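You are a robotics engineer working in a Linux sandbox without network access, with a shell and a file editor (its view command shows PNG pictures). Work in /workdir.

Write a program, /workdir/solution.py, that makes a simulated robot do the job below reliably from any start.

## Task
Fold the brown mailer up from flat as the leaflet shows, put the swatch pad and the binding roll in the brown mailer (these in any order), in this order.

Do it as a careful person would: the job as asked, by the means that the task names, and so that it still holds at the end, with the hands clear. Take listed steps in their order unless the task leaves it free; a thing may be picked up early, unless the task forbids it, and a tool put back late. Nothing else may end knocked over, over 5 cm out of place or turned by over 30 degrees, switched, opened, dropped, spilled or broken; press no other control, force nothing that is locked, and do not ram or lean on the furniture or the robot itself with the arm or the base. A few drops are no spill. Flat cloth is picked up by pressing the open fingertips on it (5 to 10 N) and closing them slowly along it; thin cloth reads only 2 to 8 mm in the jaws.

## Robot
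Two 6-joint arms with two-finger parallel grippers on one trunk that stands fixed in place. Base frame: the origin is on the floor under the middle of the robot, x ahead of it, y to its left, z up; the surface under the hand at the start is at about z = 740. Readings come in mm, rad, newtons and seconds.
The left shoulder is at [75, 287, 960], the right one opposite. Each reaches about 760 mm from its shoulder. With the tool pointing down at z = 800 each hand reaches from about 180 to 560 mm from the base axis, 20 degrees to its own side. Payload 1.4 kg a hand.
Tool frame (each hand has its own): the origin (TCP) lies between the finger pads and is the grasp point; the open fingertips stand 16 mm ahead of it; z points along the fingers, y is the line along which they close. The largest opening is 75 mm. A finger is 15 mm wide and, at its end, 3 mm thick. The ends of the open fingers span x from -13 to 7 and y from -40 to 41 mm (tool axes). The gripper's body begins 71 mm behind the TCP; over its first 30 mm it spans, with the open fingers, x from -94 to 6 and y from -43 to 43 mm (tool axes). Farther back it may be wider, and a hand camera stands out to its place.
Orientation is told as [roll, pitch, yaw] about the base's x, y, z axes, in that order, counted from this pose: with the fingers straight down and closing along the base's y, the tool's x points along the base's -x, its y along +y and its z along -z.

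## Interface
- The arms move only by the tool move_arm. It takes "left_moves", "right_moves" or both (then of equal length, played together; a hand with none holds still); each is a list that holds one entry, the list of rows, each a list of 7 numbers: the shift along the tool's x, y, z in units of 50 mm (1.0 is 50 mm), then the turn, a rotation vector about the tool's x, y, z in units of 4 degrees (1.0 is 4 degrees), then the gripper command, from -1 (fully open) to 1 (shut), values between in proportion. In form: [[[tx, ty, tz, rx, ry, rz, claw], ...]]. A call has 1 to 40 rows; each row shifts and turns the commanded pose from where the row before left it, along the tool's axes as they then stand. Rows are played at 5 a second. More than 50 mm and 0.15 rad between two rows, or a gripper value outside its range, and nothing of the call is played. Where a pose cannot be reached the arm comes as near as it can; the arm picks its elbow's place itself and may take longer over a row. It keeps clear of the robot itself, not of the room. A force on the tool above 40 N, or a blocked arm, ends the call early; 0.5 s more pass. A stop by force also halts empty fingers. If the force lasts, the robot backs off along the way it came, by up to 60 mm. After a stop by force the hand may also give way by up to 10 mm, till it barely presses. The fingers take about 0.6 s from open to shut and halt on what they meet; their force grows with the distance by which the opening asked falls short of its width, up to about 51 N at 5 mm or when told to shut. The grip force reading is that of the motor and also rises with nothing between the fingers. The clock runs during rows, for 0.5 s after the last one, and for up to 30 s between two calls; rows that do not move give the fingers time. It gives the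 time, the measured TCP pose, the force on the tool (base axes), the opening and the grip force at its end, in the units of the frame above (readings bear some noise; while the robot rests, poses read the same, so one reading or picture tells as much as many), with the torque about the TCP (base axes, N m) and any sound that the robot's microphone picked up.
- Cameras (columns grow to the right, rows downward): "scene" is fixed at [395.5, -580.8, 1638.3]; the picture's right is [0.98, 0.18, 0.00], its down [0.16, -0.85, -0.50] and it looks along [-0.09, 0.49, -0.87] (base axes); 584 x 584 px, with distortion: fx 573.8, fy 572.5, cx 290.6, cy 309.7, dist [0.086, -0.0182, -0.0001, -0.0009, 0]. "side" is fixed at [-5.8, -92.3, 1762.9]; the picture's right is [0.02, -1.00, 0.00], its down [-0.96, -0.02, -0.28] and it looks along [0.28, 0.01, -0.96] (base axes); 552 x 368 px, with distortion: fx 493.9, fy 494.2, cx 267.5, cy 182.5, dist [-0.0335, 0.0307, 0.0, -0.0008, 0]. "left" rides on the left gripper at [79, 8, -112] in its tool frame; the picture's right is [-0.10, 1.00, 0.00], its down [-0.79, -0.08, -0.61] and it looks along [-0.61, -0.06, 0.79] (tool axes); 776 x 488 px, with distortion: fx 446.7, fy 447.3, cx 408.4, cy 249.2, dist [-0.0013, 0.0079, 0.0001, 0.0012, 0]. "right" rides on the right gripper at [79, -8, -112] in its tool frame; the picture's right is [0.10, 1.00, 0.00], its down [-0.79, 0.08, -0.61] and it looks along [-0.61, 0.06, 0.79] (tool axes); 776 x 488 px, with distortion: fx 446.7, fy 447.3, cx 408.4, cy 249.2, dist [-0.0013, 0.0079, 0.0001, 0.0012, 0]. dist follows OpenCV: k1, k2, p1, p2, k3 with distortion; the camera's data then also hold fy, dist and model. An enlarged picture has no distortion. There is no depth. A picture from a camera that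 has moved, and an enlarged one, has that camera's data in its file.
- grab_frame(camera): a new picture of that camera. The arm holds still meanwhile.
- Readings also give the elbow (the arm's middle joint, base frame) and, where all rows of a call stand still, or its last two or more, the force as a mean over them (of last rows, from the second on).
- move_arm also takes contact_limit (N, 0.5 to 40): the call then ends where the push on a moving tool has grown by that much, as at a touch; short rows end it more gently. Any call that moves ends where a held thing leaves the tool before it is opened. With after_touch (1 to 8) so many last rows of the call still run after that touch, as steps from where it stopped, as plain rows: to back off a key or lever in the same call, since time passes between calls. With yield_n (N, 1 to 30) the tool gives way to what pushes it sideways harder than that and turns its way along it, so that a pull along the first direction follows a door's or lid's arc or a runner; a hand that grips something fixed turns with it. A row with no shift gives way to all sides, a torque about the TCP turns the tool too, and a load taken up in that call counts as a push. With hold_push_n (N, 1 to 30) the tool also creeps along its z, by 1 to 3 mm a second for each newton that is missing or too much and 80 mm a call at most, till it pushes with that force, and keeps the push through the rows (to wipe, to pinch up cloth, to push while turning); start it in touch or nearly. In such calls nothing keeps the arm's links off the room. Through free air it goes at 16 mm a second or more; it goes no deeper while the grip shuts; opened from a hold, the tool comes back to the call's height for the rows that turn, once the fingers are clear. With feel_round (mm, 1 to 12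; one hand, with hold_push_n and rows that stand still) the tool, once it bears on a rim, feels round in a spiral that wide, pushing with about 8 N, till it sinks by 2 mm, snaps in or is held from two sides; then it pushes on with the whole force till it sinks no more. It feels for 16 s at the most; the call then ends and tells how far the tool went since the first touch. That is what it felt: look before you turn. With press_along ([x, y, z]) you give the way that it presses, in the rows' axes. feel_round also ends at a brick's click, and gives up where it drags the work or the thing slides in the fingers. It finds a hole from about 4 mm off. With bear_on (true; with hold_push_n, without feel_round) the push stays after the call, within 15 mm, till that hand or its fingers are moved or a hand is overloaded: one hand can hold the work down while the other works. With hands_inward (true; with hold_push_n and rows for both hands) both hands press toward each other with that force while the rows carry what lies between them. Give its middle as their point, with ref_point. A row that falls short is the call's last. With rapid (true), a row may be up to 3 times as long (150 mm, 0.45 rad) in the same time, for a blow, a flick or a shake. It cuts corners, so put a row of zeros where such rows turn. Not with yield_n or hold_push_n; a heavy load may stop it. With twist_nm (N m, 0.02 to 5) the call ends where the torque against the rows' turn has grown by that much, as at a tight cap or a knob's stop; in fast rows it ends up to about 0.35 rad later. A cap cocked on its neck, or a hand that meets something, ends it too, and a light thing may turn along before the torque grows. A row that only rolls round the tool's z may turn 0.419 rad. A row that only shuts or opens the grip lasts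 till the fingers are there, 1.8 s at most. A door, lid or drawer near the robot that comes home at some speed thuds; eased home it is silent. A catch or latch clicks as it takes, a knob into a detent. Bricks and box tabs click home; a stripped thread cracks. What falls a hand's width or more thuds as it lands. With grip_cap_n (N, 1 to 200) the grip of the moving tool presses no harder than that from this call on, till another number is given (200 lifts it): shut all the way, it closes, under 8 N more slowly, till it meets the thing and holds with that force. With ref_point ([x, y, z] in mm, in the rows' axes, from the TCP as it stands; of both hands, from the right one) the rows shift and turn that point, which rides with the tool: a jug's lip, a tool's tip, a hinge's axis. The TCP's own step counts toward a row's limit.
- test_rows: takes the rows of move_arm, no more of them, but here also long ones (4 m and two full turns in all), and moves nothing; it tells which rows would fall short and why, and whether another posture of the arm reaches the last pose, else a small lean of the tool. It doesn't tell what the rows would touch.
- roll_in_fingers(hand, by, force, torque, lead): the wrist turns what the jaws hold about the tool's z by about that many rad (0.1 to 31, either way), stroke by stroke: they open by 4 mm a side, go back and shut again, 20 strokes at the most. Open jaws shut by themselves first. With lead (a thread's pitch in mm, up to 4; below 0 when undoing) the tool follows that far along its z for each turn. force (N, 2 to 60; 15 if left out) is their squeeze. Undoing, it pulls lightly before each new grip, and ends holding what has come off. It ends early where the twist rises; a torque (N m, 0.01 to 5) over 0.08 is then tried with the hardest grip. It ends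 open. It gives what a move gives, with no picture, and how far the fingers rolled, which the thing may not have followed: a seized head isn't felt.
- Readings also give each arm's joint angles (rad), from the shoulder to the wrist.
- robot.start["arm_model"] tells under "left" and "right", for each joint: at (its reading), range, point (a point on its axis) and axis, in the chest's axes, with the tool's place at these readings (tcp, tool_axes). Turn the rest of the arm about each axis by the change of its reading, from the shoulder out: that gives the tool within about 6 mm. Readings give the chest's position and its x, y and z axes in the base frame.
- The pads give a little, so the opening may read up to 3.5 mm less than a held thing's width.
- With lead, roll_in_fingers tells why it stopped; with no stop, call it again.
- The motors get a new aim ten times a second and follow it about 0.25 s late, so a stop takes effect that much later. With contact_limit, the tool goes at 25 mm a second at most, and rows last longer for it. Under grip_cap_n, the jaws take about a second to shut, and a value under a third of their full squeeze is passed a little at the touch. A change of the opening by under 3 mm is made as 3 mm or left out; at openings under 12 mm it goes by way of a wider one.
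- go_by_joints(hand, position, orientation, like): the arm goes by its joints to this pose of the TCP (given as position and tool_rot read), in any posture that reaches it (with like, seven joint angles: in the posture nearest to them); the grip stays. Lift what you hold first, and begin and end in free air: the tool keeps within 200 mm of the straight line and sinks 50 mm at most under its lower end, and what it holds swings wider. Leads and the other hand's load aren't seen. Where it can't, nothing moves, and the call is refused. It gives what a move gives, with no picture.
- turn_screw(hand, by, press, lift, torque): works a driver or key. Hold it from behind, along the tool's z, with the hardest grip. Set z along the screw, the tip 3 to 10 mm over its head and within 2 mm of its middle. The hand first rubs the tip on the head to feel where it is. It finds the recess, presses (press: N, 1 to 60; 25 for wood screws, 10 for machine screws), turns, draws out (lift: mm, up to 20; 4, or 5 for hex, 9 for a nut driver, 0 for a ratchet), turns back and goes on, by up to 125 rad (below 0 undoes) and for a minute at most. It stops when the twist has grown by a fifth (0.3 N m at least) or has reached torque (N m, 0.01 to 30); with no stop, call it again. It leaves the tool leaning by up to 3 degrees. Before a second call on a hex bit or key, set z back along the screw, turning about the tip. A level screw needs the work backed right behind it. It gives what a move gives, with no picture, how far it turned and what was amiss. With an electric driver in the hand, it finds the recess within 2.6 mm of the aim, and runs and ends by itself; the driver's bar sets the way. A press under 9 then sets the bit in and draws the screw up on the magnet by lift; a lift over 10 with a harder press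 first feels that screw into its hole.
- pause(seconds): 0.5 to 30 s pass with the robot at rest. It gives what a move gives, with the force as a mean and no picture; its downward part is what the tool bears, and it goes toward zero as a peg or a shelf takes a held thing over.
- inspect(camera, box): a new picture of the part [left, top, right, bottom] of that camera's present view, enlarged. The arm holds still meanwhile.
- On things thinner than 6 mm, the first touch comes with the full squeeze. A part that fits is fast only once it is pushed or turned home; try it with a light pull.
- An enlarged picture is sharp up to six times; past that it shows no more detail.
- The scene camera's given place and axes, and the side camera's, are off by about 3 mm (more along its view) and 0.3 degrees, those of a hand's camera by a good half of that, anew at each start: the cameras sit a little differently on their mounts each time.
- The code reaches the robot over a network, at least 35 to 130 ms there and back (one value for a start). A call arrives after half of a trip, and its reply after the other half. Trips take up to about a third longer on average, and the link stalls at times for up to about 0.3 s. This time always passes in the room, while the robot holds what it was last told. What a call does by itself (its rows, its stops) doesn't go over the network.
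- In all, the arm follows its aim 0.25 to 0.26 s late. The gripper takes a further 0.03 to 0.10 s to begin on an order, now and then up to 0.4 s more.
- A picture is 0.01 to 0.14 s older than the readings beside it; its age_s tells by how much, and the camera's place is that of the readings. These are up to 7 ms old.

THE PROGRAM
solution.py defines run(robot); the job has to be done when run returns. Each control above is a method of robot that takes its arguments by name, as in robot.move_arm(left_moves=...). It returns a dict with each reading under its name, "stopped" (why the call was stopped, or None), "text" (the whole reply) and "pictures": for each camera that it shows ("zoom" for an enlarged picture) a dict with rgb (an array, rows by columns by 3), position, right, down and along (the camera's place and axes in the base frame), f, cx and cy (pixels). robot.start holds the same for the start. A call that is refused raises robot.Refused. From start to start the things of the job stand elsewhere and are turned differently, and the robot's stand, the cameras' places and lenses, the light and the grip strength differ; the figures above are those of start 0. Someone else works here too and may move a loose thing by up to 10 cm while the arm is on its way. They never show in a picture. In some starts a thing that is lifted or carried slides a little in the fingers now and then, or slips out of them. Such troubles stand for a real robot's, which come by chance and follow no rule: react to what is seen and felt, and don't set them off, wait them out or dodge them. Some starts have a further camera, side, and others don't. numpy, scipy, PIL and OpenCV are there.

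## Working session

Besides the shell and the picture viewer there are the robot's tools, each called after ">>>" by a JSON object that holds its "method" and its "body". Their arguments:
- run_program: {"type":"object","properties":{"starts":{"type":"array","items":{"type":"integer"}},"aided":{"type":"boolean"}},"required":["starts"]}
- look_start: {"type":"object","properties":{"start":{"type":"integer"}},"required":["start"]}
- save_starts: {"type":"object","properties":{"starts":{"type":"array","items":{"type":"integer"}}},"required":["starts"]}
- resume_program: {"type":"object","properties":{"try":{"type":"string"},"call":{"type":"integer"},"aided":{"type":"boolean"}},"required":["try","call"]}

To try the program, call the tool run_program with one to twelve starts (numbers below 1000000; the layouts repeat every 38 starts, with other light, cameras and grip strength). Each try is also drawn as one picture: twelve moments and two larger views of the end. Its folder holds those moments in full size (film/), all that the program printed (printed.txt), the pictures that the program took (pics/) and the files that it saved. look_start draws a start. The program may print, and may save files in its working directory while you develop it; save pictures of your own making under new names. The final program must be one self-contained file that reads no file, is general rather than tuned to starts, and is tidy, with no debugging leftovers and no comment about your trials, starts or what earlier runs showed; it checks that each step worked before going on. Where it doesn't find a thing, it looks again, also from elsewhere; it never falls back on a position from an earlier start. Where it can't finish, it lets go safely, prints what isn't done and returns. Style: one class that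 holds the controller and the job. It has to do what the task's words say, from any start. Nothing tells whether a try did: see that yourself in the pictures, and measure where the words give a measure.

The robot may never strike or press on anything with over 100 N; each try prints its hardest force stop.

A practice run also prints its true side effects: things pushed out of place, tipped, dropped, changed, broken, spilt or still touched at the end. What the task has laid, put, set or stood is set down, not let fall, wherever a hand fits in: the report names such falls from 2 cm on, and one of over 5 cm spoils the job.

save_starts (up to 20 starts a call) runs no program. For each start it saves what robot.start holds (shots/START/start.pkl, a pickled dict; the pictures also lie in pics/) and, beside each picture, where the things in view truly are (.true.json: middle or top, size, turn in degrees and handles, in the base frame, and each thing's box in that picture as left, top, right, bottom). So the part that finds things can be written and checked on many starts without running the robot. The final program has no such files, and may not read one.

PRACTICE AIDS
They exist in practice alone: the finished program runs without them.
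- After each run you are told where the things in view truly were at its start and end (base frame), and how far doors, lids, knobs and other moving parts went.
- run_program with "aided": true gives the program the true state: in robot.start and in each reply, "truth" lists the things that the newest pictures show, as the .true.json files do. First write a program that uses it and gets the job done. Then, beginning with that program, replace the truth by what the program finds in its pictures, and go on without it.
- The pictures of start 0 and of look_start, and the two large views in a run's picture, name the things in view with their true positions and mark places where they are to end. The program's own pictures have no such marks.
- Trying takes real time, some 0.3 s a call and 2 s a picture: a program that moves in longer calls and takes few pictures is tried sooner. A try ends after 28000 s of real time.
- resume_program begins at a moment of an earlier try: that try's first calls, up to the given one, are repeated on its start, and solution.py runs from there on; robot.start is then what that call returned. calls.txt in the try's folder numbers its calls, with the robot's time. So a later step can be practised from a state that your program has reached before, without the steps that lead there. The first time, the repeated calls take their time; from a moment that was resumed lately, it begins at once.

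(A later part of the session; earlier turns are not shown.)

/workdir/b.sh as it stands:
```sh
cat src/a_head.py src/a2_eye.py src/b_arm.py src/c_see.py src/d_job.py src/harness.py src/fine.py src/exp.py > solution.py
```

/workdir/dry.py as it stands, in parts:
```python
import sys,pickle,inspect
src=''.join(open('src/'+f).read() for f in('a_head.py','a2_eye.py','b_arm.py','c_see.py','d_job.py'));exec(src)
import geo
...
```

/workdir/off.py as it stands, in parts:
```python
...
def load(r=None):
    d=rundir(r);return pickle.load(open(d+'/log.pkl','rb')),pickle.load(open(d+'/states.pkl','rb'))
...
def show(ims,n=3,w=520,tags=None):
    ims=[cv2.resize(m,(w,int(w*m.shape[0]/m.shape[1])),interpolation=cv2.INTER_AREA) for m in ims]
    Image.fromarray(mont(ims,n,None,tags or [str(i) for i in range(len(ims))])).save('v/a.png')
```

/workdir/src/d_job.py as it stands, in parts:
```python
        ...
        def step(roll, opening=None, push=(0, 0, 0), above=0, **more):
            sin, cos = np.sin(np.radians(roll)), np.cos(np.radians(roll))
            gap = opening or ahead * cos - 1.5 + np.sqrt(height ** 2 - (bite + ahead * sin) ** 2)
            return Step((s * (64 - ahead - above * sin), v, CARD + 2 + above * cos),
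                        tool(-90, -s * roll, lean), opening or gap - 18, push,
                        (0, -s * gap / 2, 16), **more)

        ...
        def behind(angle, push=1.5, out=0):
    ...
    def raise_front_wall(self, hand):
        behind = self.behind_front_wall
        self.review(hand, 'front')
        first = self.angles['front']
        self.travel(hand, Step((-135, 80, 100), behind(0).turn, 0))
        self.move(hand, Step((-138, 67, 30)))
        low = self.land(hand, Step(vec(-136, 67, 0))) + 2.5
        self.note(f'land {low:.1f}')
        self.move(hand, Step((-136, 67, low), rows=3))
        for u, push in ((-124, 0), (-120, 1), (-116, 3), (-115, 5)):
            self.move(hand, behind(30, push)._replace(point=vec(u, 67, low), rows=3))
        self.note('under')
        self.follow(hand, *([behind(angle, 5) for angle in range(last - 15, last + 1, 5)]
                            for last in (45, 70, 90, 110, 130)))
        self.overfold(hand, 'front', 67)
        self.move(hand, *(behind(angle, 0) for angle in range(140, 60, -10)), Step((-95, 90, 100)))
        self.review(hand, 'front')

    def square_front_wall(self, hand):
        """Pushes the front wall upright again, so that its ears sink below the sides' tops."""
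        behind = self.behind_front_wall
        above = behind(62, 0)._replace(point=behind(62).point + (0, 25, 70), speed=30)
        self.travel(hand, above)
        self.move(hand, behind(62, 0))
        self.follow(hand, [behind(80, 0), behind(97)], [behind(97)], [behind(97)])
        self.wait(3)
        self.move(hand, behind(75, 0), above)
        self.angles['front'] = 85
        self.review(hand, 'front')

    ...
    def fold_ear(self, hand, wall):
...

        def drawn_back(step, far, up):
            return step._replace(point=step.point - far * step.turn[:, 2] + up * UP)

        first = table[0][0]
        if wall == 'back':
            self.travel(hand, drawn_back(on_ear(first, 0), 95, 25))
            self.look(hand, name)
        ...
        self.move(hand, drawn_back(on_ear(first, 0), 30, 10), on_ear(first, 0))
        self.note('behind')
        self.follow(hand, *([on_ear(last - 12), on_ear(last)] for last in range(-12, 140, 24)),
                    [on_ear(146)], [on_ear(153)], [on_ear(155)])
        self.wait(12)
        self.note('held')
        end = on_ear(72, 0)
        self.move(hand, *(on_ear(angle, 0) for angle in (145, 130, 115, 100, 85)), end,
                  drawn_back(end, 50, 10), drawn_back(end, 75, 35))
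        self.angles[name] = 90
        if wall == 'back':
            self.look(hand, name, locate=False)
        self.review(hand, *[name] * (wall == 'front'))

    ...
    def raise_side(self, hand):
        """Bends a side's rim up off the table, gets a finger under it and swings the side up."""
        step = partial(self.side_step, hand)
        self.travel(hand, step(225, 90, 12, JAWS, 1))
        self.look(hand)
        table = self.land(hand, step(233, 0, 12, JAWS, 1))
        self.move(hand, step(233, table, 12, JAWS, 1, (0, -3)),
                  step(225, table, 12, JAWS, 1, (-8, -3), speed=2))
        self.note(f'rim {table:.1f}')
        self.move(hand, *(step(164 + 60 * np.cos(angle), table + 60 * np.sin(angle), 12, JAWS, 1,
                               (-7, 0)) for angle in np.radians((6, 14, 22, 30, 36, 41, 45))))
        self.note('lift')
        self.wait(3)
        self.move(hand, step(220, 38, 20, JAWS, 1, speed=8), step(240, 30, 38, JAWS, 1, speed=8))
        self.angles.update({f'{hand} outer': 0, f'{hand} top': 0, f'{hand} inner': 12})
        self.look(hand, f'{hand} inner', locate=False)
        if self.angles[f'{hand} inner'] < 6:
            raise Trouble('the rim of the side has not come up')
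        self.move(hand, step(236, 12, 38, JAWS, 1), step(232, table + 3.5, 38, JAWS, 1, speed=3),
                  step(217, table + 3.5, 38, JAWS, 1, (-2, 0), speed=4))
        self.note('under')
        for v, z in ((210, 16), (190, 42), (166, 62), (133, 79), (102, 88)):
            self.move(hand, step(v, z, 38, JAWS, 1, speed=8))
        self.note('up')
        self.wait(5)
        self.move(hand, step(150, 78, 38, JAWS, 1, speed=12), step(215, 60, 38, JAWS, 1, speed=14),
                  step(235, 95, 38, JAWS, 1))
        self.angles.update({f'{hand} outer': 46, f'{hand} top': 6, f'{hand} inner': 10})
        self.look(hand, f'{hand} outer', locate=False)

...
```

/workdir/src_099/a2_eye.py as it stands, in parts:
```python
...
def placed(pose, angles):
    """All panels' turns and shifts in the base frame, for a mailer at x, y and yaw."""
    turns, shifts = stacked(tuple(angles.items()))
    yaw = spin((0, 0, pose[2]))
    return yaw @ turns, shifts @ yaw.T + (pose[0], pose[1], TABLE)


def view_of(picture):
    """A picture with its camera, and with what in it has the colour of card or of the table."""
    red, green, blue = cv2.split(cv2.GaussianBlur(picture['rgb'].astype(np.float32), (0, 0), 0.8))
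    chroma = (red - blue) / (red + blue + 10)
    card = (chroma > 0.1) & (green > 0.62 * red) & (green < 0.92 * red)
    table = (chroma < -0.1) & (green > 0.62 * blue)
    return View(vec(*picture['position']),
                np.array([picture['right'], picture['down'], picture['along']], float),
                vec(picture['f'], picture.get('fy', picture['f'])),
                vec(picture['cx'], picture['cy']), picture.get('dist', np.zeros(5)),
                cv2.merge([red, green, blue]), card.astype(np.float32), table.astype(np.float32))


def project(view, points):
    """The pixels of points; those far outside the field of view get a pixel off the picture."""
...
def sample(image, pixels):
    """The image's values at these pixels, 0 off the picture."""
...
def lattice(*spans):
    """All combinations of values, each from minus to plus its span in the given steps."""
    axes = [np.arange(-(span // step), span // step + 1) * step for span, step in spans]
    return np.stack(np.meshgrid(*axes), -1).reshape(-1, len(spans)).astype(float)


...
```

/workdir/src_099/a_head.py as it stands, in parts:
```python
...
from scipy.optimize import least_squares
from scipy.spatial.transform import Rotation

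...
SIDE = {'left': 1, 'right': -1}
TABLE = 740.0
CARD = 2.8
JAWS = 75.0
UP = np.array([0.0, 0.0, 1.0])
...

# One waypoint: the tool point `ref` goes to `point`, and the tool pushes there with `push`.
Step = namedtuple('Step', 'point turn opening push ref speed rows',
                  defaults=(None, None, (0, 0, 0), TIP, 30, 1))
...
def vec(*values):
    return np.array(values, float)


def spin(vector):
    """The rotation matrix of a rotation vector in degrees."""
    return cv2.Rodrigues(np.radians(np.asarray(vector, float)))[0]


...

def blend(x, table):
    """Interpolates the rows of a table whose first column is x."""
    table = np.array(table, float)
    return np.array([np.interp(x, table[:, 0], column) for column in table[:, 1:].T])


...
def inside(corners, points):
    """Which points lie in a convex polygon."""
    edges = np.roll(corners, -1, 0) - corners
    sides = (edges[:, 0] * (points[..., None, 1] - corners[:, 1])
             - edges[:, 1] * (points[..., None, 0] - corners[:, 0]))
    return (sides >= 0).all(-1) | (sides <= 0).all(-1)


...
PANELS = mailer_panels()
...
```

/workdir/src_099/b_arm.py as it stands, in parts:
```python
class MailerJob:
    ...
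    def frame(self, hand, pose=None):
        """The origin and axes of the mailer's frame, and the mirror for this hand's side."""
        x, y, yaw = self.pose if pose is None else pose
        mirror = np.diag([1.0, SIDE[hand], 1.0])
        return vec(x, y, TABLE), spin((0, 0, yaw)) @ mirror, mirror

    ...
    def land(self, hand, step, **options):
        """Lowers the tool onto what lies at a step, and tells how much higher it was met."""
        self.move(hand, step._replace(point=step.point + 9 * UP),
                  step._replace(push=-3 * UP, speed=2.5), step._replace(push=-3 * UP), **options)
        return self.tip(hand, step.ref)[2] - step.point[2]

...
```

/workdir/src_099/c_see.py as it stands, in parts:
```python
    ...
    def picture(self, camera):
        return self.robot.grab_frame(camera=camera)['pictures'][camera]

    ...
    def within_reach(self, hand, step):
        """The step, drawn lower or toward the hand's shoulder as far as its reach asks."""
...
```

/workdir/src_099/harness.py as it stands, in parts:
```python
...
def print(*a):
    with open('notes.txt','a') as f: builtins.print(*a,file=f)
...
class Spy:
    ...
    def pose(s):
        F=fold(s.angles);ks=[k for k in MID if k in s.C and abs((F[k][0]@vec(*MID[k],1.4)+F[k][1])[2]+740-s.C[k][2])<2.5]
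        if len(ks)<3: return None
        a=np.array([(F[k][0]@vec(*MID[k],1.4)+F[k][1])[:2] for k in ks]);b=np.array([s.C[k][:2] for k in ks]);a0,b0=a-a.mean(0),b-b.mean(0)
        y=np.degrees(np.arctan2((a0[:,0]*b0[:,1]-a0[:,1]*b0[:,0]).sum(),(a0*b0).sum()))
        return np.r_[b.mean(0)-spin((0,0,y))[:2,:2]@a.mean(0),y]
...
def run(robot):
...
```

```bash
cd /workdir; python3 - <<'E'
import re
def sub(f,old,new):
    s=open('src/'+f).read();assert s.count(old)==1,(f,old,s.count(old));open('src/'+f,'w').write(s.replace(old,new))
sub('a_head.py','from scipy.spatial.transform','from scipy.spatial import ConvexHull, cKDTree\nfrom scipy.spatial.transform')
sub('a_head.py',"TABLE = 740.0\n","TABLE = 740.0\nTABLE_COLOUR = (85, 104, 122)\n")
sub('a_head.py',"# One waypoint:",'''# The things to pack, in the order in which they go in: length, width and height.
ROLL, PAD = 'binding roll', 'swatch pad'
THINGS = {ROLL: (54, 54, 32), PAD: (93, 53, 25)}

# One waypoint:''')
sub('a2_eye.py','''def view_of(picture):
    """A picture with its camera, and with what in it has the colour of card or of the table."""
    red, green, blue = cv2.split(cv2.GaussianBlur(picture['rgb'].astype(np.float32), (0, 0), 0.8))
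    chroma = (red - blue) / (red + blue + 10)
''','''def chroma_of(colour):
    return (colour[..., 0] - colour[..., 2]) / (colour[..., 0] + colour[..., 2] + 10)


def balanced(colour):
    """The picture with its brightness and colour cast set by the blue table in it."""
    few = colour[::4, ::4]
    bluish = few[(chroma_of(few) < -0.05) & (few[..., 1] > few[..., 0])]
    if len(bluish) < 500:
        return colour
    usual = abs(chroma_of(bluish) - np.percentile(chroma_of(bluish), 30)) < 0.02
    return colour * np.float32(TABLE_COLOUR / np.median(bluish[usual], 0))


def view_of(picture):
    """A picture with its camera, and with what in it has the colour of card or of the table."""
    colour = balanced(cv2.GaussianBlur(picture['rgb'].astype(np.float32), (0, 0), 0.8))
    (red, green, blue), chroma = cv2.split(colour), chroma_of(colour)
''')
sub('a2_eye.py',"                cv2.merge([red, green, blue]), card","                colour, card")
sub('d_job.py',"drawn_back(end, 50, 10), drawn_back(end, 75, 35))","drawn_back(end, 50, 10), self.within_reach(hand, drawn_back(end, 75, 35)))")
sub('d_job.py','''        above = behind(62, 0)._replace(point=behind(62).point + (0, 25, 70), speed=30)
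''','''        above = self.within_reach(hand, Step(behind(62).point + (0, 25, 70), behind(62).turn, 0))
''')
sub('d_job.py','''        def drawn_back(step, far, up):
            return step._replace(point=step.point - far * step.turn[:, 2] + up * UP)

''','')
sub('a_head.py','''def blend(x, table):''','''def drawn_back(step, far, up):
    """The step, taken back along the fingers and raised."""
    return step._replace(point=step.point - far * step.turn[:, 2] + up * UP)


def blend(x, table):''')
sub('d_job.py',"low = self.land(hand, Step(vec(-136, 67, 0))) + 2.5","low = max(self.land(hand, Step(vec(-136, 67, 0))), -1) + 2.5")
sub('d_job.py',"table = self.land(hand, step(233, 0, 12, JAWS, 1))","table = max(self.land(hand, step(233, 0, 12, JAWS, 1)), -3)")
open('src/a3_room.py','w').write('''def seek_thing(view, name, centre, far, floor=0):
    """The pose of the thing that best matches a view within that far, and how well (0 to 1)."""
    ticks = np.arange(-far - 60, far + 61, 2.0)
    plane = np.stack(np.broadcast_arrays(centre[0] + ticks[:, None], centre[1] + ticks,
                                         TABLE + floor + THINGS[name][2]), -1)
    colour = sample(view.colour, project(view, plane))
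    (red, green, blue), chroma = cv2.split(colour), chroma_of(colour)
    offsets = lattice((60, 2), (60, 2)).reshape(61, 61, 2).swapaxes(0, 1)

    def share(mask, where):
        return cv2.filter2D(np.float32(mask), -1, np.float32(where / where.sum()))[30:-30, 30:-30]

    def roll_scores():
        dark_red, radius = (red > 1.5 * green) & (red > 1.3 * blue), np.hypot(*offsets.T)
        return (share(dark_red, (radius > 15) & (radius < 27)) - 0.3 * share(dark_red, radius < 11)
                - 0.5 * share(dark_red, (radius > 28) & (radius < 34)))

    def pad_scores(yaw):
        white = np.clip((green - 115) / 40, 0, 1) * (abs(chroma) < 0.1)
        navy = (blue > 1.25 * green) & (green < 95)
        along, across = np.moveaxis(abs(offsets @ spin((0, 0, yaw))[:2, :2]), -1, 0)
        beyond = np.maximum(along - 46.5, across - 26.5)
        band = (beyond < 0) & (along < 17)
        return ((share(white, (beyond < 0) & (along > 18)) - 0.3 * share(white, band)
                 - 0.6 * share(white, (beyond > 1) & (beyond < 7)))
                * np.minimum(share(navy, band) / 0.25, 1))

    yaws = np.arange(0, 180, 4 if far < 100 else 10) if name == PAD else [0]
    scores = np.array([pad_scores(yaw) if name == PAD else roll_scores() for yaw in yaws])
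    best, row, column = np.unravel_index(scores.argmax(), scores.shape)
    return vec(*plane[row + 30, column + 30, :2], yaws[best]), scores.max()


def filled(corners):
    """Points spread over a convex polygon and along its rim."""
    corners, grid = np.array(corners, float), lattice((330, 10), (330, 10))
    rim = [np.linspace(a, b, int(np.linalg.norm(b - a) / 8) + 1, endpoint=False)
           for a, b in zip(corners, np.roll(corners, -1, 0))]
    return np.pad(np.vstack([grid[inside(corners, grid)], *rim]), ((0, 0), (0, 1)))


def moved(points, pose):
    """The points of something that lies on the table at x, y and yaw, in the base frame."""
    return points @ spin((0, 0, pose[2])).T + (pose[0], pose[1], TABLE)


def piled(points, heights):
    return np.vstack([points + height * UP for height in heights])


def nearness(area, pose, points, margin):
    """How far each point comes inside this margin round an area of the mailer's frame."""
    local = (points - (pose[0], pose[1], TABLE)) @ spin((0, 0, pose[2]))
    return np.maximum(margin - area.query(local, distance_upper_bound=margin)[0], 0)


def hand_balls(opening):
    """Balls that enclose a hand: their centres in the tool's frame, and their radii."""
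    finger = ((0, -3, 12, 6), (-3, -2.5, -6, 9), (-19, -2.5, -6, 9), (-7, 1, -29, 13),
              (-36, 1, -29, 13), (-12, 5, -56, 18), (-40, 5, -56, 18), (-68, 5, -56, 18))
    balls = np.array([(x, s * (opening / 2 + y), z, r) for x, y, z, r in finger for s in (1, -1)]
                     + [(x, y, -85, 22) for x in (-75, -18) for y in (-22, 22)]
                     + [(-44, 0, -135, 32), (-44, 0, -180, 45), (86, 0, -124, 24)])
    return balls[:, :3], balls[:, 3]


PANEL_POINTS = [filled(panel.corners) for panel in PANELS.values()]
FOOTPRINTS = {ROLL: filled([27 * spin((0, 0, angle))[0, :2] for angle in range(0, 360, 30)]),
              PAD: filled([(46.5, 26.5), (46.5, -26.5), (-46.5, -26.5), (-46.5, 26.5)])}

# Areas of the mailer's frame: the flat blank, where the hands sweep no higher than the things,
# where they come near anything taller, and the corners of what has to lie on the table.
BLANK = cKDTree(np.vstack(PANEL_POINTS))
LOW_SWEEP = cKDTree(np.vstack([
    BLANK.data, filled([(55, 275), (55, -275), (-75, -275), (-75, 275)]),
    filled([(-75, 180), (-75, -180), (-135, -170), (-170, -100), (-170, 100), (-135, 170)])]))
HIGH_SWEEP = cKDTree(np.vstack([BLANK.data, filled(
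    [(92, 280), (92, -280), (55, -312), (-130, -318), (-190, -250), (-190, 250), (-130, 318),
     (55, 312)])]))
FOOTING = np.array([(u, v, 0) for u, v in ((-64, 103), (-64, -103), (0, 190), (0, -235), (200, 0))])


def card_points(pose, angles):
    return np.vstack([points @ turn.T + shift
                      for points, turn, shift in zip(PANEL_POINTS, *placed(pose, angles))])


def map_table(views, known):
    """The table's edges, and the spots on it where something stands besides the known points."""
    cells = np.stack(np.broadcast_arrays(np.arange(60, 860, 5.0)[:, None],
                                         np.arange(-560, 640, 5.0), TABLE), -1)
    sightings = sum((sample(view.table, project(view, cells)) > 0.5)
                    & (np.linalg.norm(cells - view.position, axis=-1)
                       < 2.6 * (view.position[2] - TABLE)) for view in views)
    covered = cKDTree(known).query(cells, distance_upper_bound=15)[0] < 15
    bare = cv2.morphologyEx(np.uint8(sightings > 0), cv2.MORPH_OPEN, np.ones((3, 3)))
    _, parts = cv2.connectedComponents(bare | covered)
    bare &= np.isin(parts, parts[covered])
    edges = ConvexHull(cells[bare > 0][:, :2]).equations
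    clutter = (bare == 0) & ~covered & (inset(edges, cells) > 12)
    return edges, cells[cv2.morphologyEx(np.uint8(clutter), cv2.MORPH_OPEN, np.ones((3, 3))) > 0]


def inset(edges, points):
    """How far points lie inside the table's edges."""
    return -(points[..., :2] @ edges[:, :2].T + edges[:, 2]).max(-1)


''')
E
sed -i 's#src/a2_eye.py#src/a2_eye.py src/a3_room.py#; s#src/d_job.py#src/d_job.py src/e_pack.py#' b.sh
sed -i "s/'a2_eye.py','b_arm.py','c_see.py','d_job.py'/'a2_eye.py','a3_room.py','b_arm.py','c_see.py','d_job.py','e_pack.py'/" off.py dry.py
touch src/e_pack.py
cat > t69.py <<'E'
exec(open('off.py').read())
L=pickle.load(open('layouts.pkl','rb'))
t=time.time()
for k in range(0,38):
    s=pickle.load(open(f'shots/{k}/start.pkl','rb'));d=L[k];o=[]
    for cam in('right','scene','side'):
        v=view_of(s['pictures'][cam])
        for n,key in((ROLL,'roll'),(PAD,'pad')):
            p,sc=seek_thing(v,n,(400,-150),300);e=np.linalg.norm(p[:2]-d[key][:2]);a=(p[2]-d[key][2]+90)%180-90
            o.append(f"{sc:.2f}{'!' if e>30 else ' '}{min(e,99):2.0f}"+(f'/{a:3.0f}' if n==PAD else ''))
        o.append('|')
    print(k,' '.join(o))
print(time.time()-t)
E
python3 t69.py
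```

```text
Still running in the background as job /tmp/bash_jobs.1000/962323d5ee6e (pid 12911).
```

```bash
cd /workdir; cat /tmp/bash_jobs.1000/962323d5ee6e/stdout /tmp/bash_jobs.1000/962323d5ee6e/stderr; top -bn1 | head -12; kill -- -$(cat /tmp/bash_jobs.1000/962323d5ee6e/pid); cat > t70.py <<'E'
exec(open('off.py').read())
import cProfile
s=pickle.load(open(f'shots/0/start.pkl','rb'));v=view_of(s['pictures']['scene'])
cProfile.run('print(seek_thing(v,ROLL,(400,-150),300))',sort='tottime')
E
timeout 100 python3 t70.py | head -14
```

```text
top - 07:24:12 up  7:05,  0 users,  load average: 1.08, 1.00, 0.95
Tasks: 83 total, 2 running, 81 sleep, 0 d-sleep, 0 stopped, 0 zombie
%Cpu(s): 52.3 us,  0.0 sy,  0.0 ni, 45.5 id,  2.3 wa,  0.0 hi,  0.0 si,  0.0 st 
MiB Mem :   3984.7 total,   3371.6 free,    422.7 used,    412.1 buff/cache     
MiB Swap:      0.0 total,      0.0 free,      0.0 used.   3562.0 avail Mem 

  PID USER      PR  NI    VIRT    RES    SHR S  %CPU  %MEM     TIME+ COMMAND
12918 agent     20   0  614660 138028  57400 R  96.5   3.4   9:53.11 python3.13
    1 root      10 -10   63496  12756   9252 S   0.0   0.3   0:46.28 process_a+
    2 root      20   0       0      0      0 S   0.0   0.0   0:00.02 kthreadd
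    3 root      20   0       0      0      0 S   0.0   0.0   0:00.00 pool_work+
    4 root       0 -20       0      0      0 I   0.0   0.0   0:00.00 kworker/R+
(array([ 254., -188.,    0.]), np.float32(0.7346743))
         300 function calls (297 primitive calls) in 0.269 seconds

   Ordered by: internal time

   ncalls  tottime  percall  cumtime  percall filename:lineno(function)
        3    0.202    0.067    0.202    0.067 {filter2D}
        1    0.041    0.041    0.042    0.042 <string>:240(project)
        1    0.009    0.009    0.009    0.009 {remap}
        3    0.004    0.001    0.004    0.001 shape_base.py:380(stack)
        1    0.002    0.002    0.206    0.206 <string>:469(roll_scores)
        1    0.001    0.001    0.001    0.001 <string>:213(chroma_of)
        1    0.001    0.001    0.268    0.268 <string>:457(seek_thing)
        1    0.001    0.001    0.001    0.001 {split}Exception ignored on flushing sys.stdout:
BrokenPipeError: [Errno 32] Broken pipe
```

```bash
cd /workdir; python3 - <<'E'
s=open('src/a3_room.py').read()
a=s.index("def seek_thing");b=s.index("def filled")
s=s[:a]+'''def seek_thing(view, name, centre, far, floor=0):
    """The pose of the thing that best matches a view within that far, and how well (0 to 1)."""
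    ticks = np.arange(-far - 60, far + 61, 2.0)
    plane = cells(centre[0] + ticks, centre[1] + ticks, TABLE + floor + THINGS[name][2])
    colour = sample(view.colour, project(view, plane))
    (red, green, blue), chroma = cv2.split(colour), chroma_of(colour)
    offsets = cells(*[np.arange(-60, 61, 2.0)] * 2, 0)

    def match(mask, *parts):
        template = sum(weight * where / where.sum() for weight, where in parts)
        return cv2.matchTemplate(np.float32(mask), np.float32(template), cv2.TM_CCORR)

    def roll_scores(_):
        radius = np.linalg.norm(offsets, axis=-1)
        return match((red > 1.5 * green) & (red > 1.3 * blue), (-0.3, radius < 11),
                     (1, (radius > 15) & (radius < 27)), (-0.5, (radius > 28) & (radius < 34)))

    def pad_scores(yaw):
        along, across, _ = np.moveaxis(abs(offsets @ spin((0, 0, yaw))), -1, 0)
        beyond = np.maximum(along - 46.5, across - 26.5)
        band = (beyond < 0) & (along < 17)
        white = match(np.clip((green - 115) / 40, 0, 1) * (abs(chroma) < 0.1), (-0.3, band),
                      (1, (beyond < 0) & (along > 18)), (-0.6, (beyond > 1) & (beyond < 7)))
        return white * np.minimum(match((blue > 1.25 * green) & (green < 95), (4, band)), 1)

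    yaws = np.arange(0, 180, 4 if far < 150 else 10) if name == PAD else [0]
    scores = np.array(list(map(pad_scores if name == PAD else roll_scores, yaws)))
    best, row, column = np.unravel_index(scores.argmax(), scores.shape)
    return vec(*plane[row + 30, column + 30, :2], yaws[best]), scores.max()


'''+s[b:]
s=s.replace('def seek_thing','''def cells(xs, ys, z):
    return np.stack(np.broadcast_arrays(xs[:, None], ys, z), -1)


def seek_thing''',1)
a=s.index("def map_table");b=s.index("def inset")
s=s[:a]+'''def map_table(views, known):
    """The table's edges, and the spots on it where something stands besides the known points."""
    def solid(mask):
        return cv2.morphologyEx(np.uint8(mask), cv2.MORPH_OPEN, np.ones((3, 3))) > 0

    spots = cells(np.arange(60, 860, 5.0), np.arange(-560, 640, 5.0), TABLE)
    bare = solid(np.any([(sample(view.table, project(view, spots)) > 0.5)
                         & (np.linalg.norm(spots - view.position, axis=-1)
                            < 2.6 * (view.position[2] - TABLE)) for view in views], 0))
    covered = cKDTree(known).query(spots, distance_upper_bound=15)[0] < 15
    _, parts = cv2.connectedComponents(np.uint8(bare | covered))
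    edges = ConvexHull(spots[bare & np.isin(parts, parts[covered])][:, :2]).equations
    return edges, spots[solid(~bare & ~covered & (inset(edges, spots) > 12))]


'''+s[b:]
open('src/a3_room.py','w').write(s)
E
timeout 500 python3 t69.py
```

```text
0 0.46 22 0.74 17/  3 | 0.73  6 0.81  7/  3 | 0.91  1 0.77  3/  3 |
1 0.10!99 0.00!99/-32 | 0.00!99 0.75  2/ -2 | 0.89  8 0.69  9/ -2 |
2 0.29 22 0.36 16/  3 | 0.73 13 0.66 28/  3 | 0.95  1 0.83  0/  3 |
3 0.30 19 0.81 16/ -7 | 0.00!99 0.78 11/  3 | 0.81  1 0.48  3/  3 |
4 0.00!99 0.47 11/  1 | 0.37 11 0.63 12/  1 | 0.61  1 0.66  1/  1 |
5 0.60 12 0.00!99/-86 | 0.26 16 0.18 15/  4 | 0.80  4 0.34  4/ -6 |
6 0.00!99 0.00!99/-66 | 0.59 17 0.68 12/  4 | 0.95  3 0.75  3/  4 |
7 0.20!99 0.02!40/ 11 | 0.39!99 0.60 23/  1 | 0.67  8 0.18  7/  1 |
8 0.00!99 0.84 12/ -6 | 0.50  4 0.33!99/-26 | 0.00!99 0.00!99/-46 |
9 0.90  2 0.82 12/ -3 | 0.37!39 0.67  9/ -3 | 0.95  2 0.06!99/  7 |
10 0.79  6 0.06  5/  2 | 0.66  4 0.81  4/  2 | 0.83  4 0.72  1/  2 |
11 0.45!99 0.00!99/-32 | 0.53  2 0.82  4/ -2 | 0.81  7 0.61  9/ -2 |
12 0.36 28 0.13!39/  8 | 0.75  4 0.83  4/ -2 | 0.82  2 0.86  3/ -2 |
13 0.71 27 0.10!44/  1 | 0.63  6 0.82  3/  1 | 0.94  4 0.67  4/  1 |
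14 0.47 11 0.85 14/ -5 | 0.61  7 0.68  5/  5 | 0.44  4 0.09  2/  5 |
15 0.08!38 0.29  9/ 10 | 0.00!99 0.91  2/  0 | 0.73  5 0.66  4/  0 |
16 0.54!99 0.01!99/-90 | 0.73  4 0.74  4/  0 | 0.50  9 0.00!99/  0 |
17 0.29!99 0.00!99/-61 | 0.11!99 0.45  4/ -1 | 0.95  2 0.87  1/ -1 |
18 0.00!99 0.80  9/ -5 | 0.62 13 0.17 13/  5 | 0.33  6 0.72  7/ -5 |
19 0.64 27 0.22 25/  2 | 0.63  8 0.36 10/  2 | 0.81  3 0.38  3/  2 |
20 0.16!99 0.65!51/ -4 | 0.69  5 0.77  6/ -4 | 0.59  3 0.46  8/ -4 |
21 0.34 14 0.61 19/-12 | 0.68  9 0.80  7/ -2 | 0.46  9 0.05!43/-72 |
22 0.72 20 0.33 27/  2 | 0.04  3 0.81  5/  2 | 0.56  4 0.46 12/ -8 |
23 0.00!99 0.00!99/ 24 | 0.68  4 0.43  4/  4 | 0.90  5 0.52  6/  4 |
24 0.20!99 0.00!99/ -7 | 0.67  5 0.74  6/  3 | 0.78  4 0.00!99/ -7 |
25 0.83 17 0.60!40/ -4 | 0.47 20 0.63  9/-14 | 0.57  4 0.10 21/-14 |
26 0.30!99 0.04 29/  2 | 0.83  4 0.75  3/  2 | 0.18!99 0.00!99/ 12 |
27 0.23 14 0.70!36/-10 | 0.60  3 0.00!99/-60 | 0.50!99 0.48 21/  0 |
28 0.00!99 0.53 25/ -1 | 0.58  2 0.78  4/ -1 | 0.92  2 0.66  2/ -1 |
29 0.00!99 0.91  6/ -2 | 0.67  9 0.64  9/ -2 | 0.51  1 0.80  3/ -2 |
30 0.71  6 0.77  5/  3 | 0.53 16 0.00!99/-27 | 0.60  3 0.27 15/ -7 |
31 0.00!99 0.83 19/ -1 | 0.60  2 0.91  3/ -1 | 0.83  2 0.35  6/ -1 |
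32 0.30!44 0.00!99/-30 | 0.58  4 0.79  5/  0 | 0.77  0 0.53  1/  0 |
33 0.27!99 0.61  9/ -5 | 0.69  8 0.83  5/ -5 | 0.49  6 0.00!99/-25 |
34 0.00!99 0.32!99/ 50 | 0.63 11 0.82  9/  0 | 0.89  2 0.82  3/  0 |
35 0.33  7 0.74 11/  3 | 0.69  9 0.59 20/  3 | 0.51  5 0.47  1/  3 |
36 0.00!99 -0.00!99/ 64 | 0.89  9 0.77  9/  4 | 0.57  7 0.16  6/  4 |
37 0.21!35 0.72 30/ -3 | 0.27 15 0.21  5/ -3 | 0.58  2 0.18  4/ -3 |
43.84163236618042
```

```bash
cd /workdir; cat > t71.py <<'E'
exec(open('off.py').read())
ims=[];tags=[]
for k,cam,n in((16,'right',ROLL),(11,'right',ROLL),(27,'side',ROLL),(7,'scene',ROLL),(9,'scene',ROLL),(8,'scene',PAD),(34,'right',PAD),(20,'right',PAD)):
    s=pickle.load(open(f'shots/{k}/start.pkl','rb'));v=view_of(s['pictures'][cam]);p,sc=seek_thing(v,n,(400,-150),300);c=project(v,vec(*p[:2],770))
    ims.append(cv2.getRectSubPix(s['pictures'][cam]['rgb'],(190,190),tuple(map(float,c))));tags.append(f'{k} {p[:2].astype(int)}')
show(ims,8,190,tags)
E
python3 t71.py
```

```text
(no output)
```

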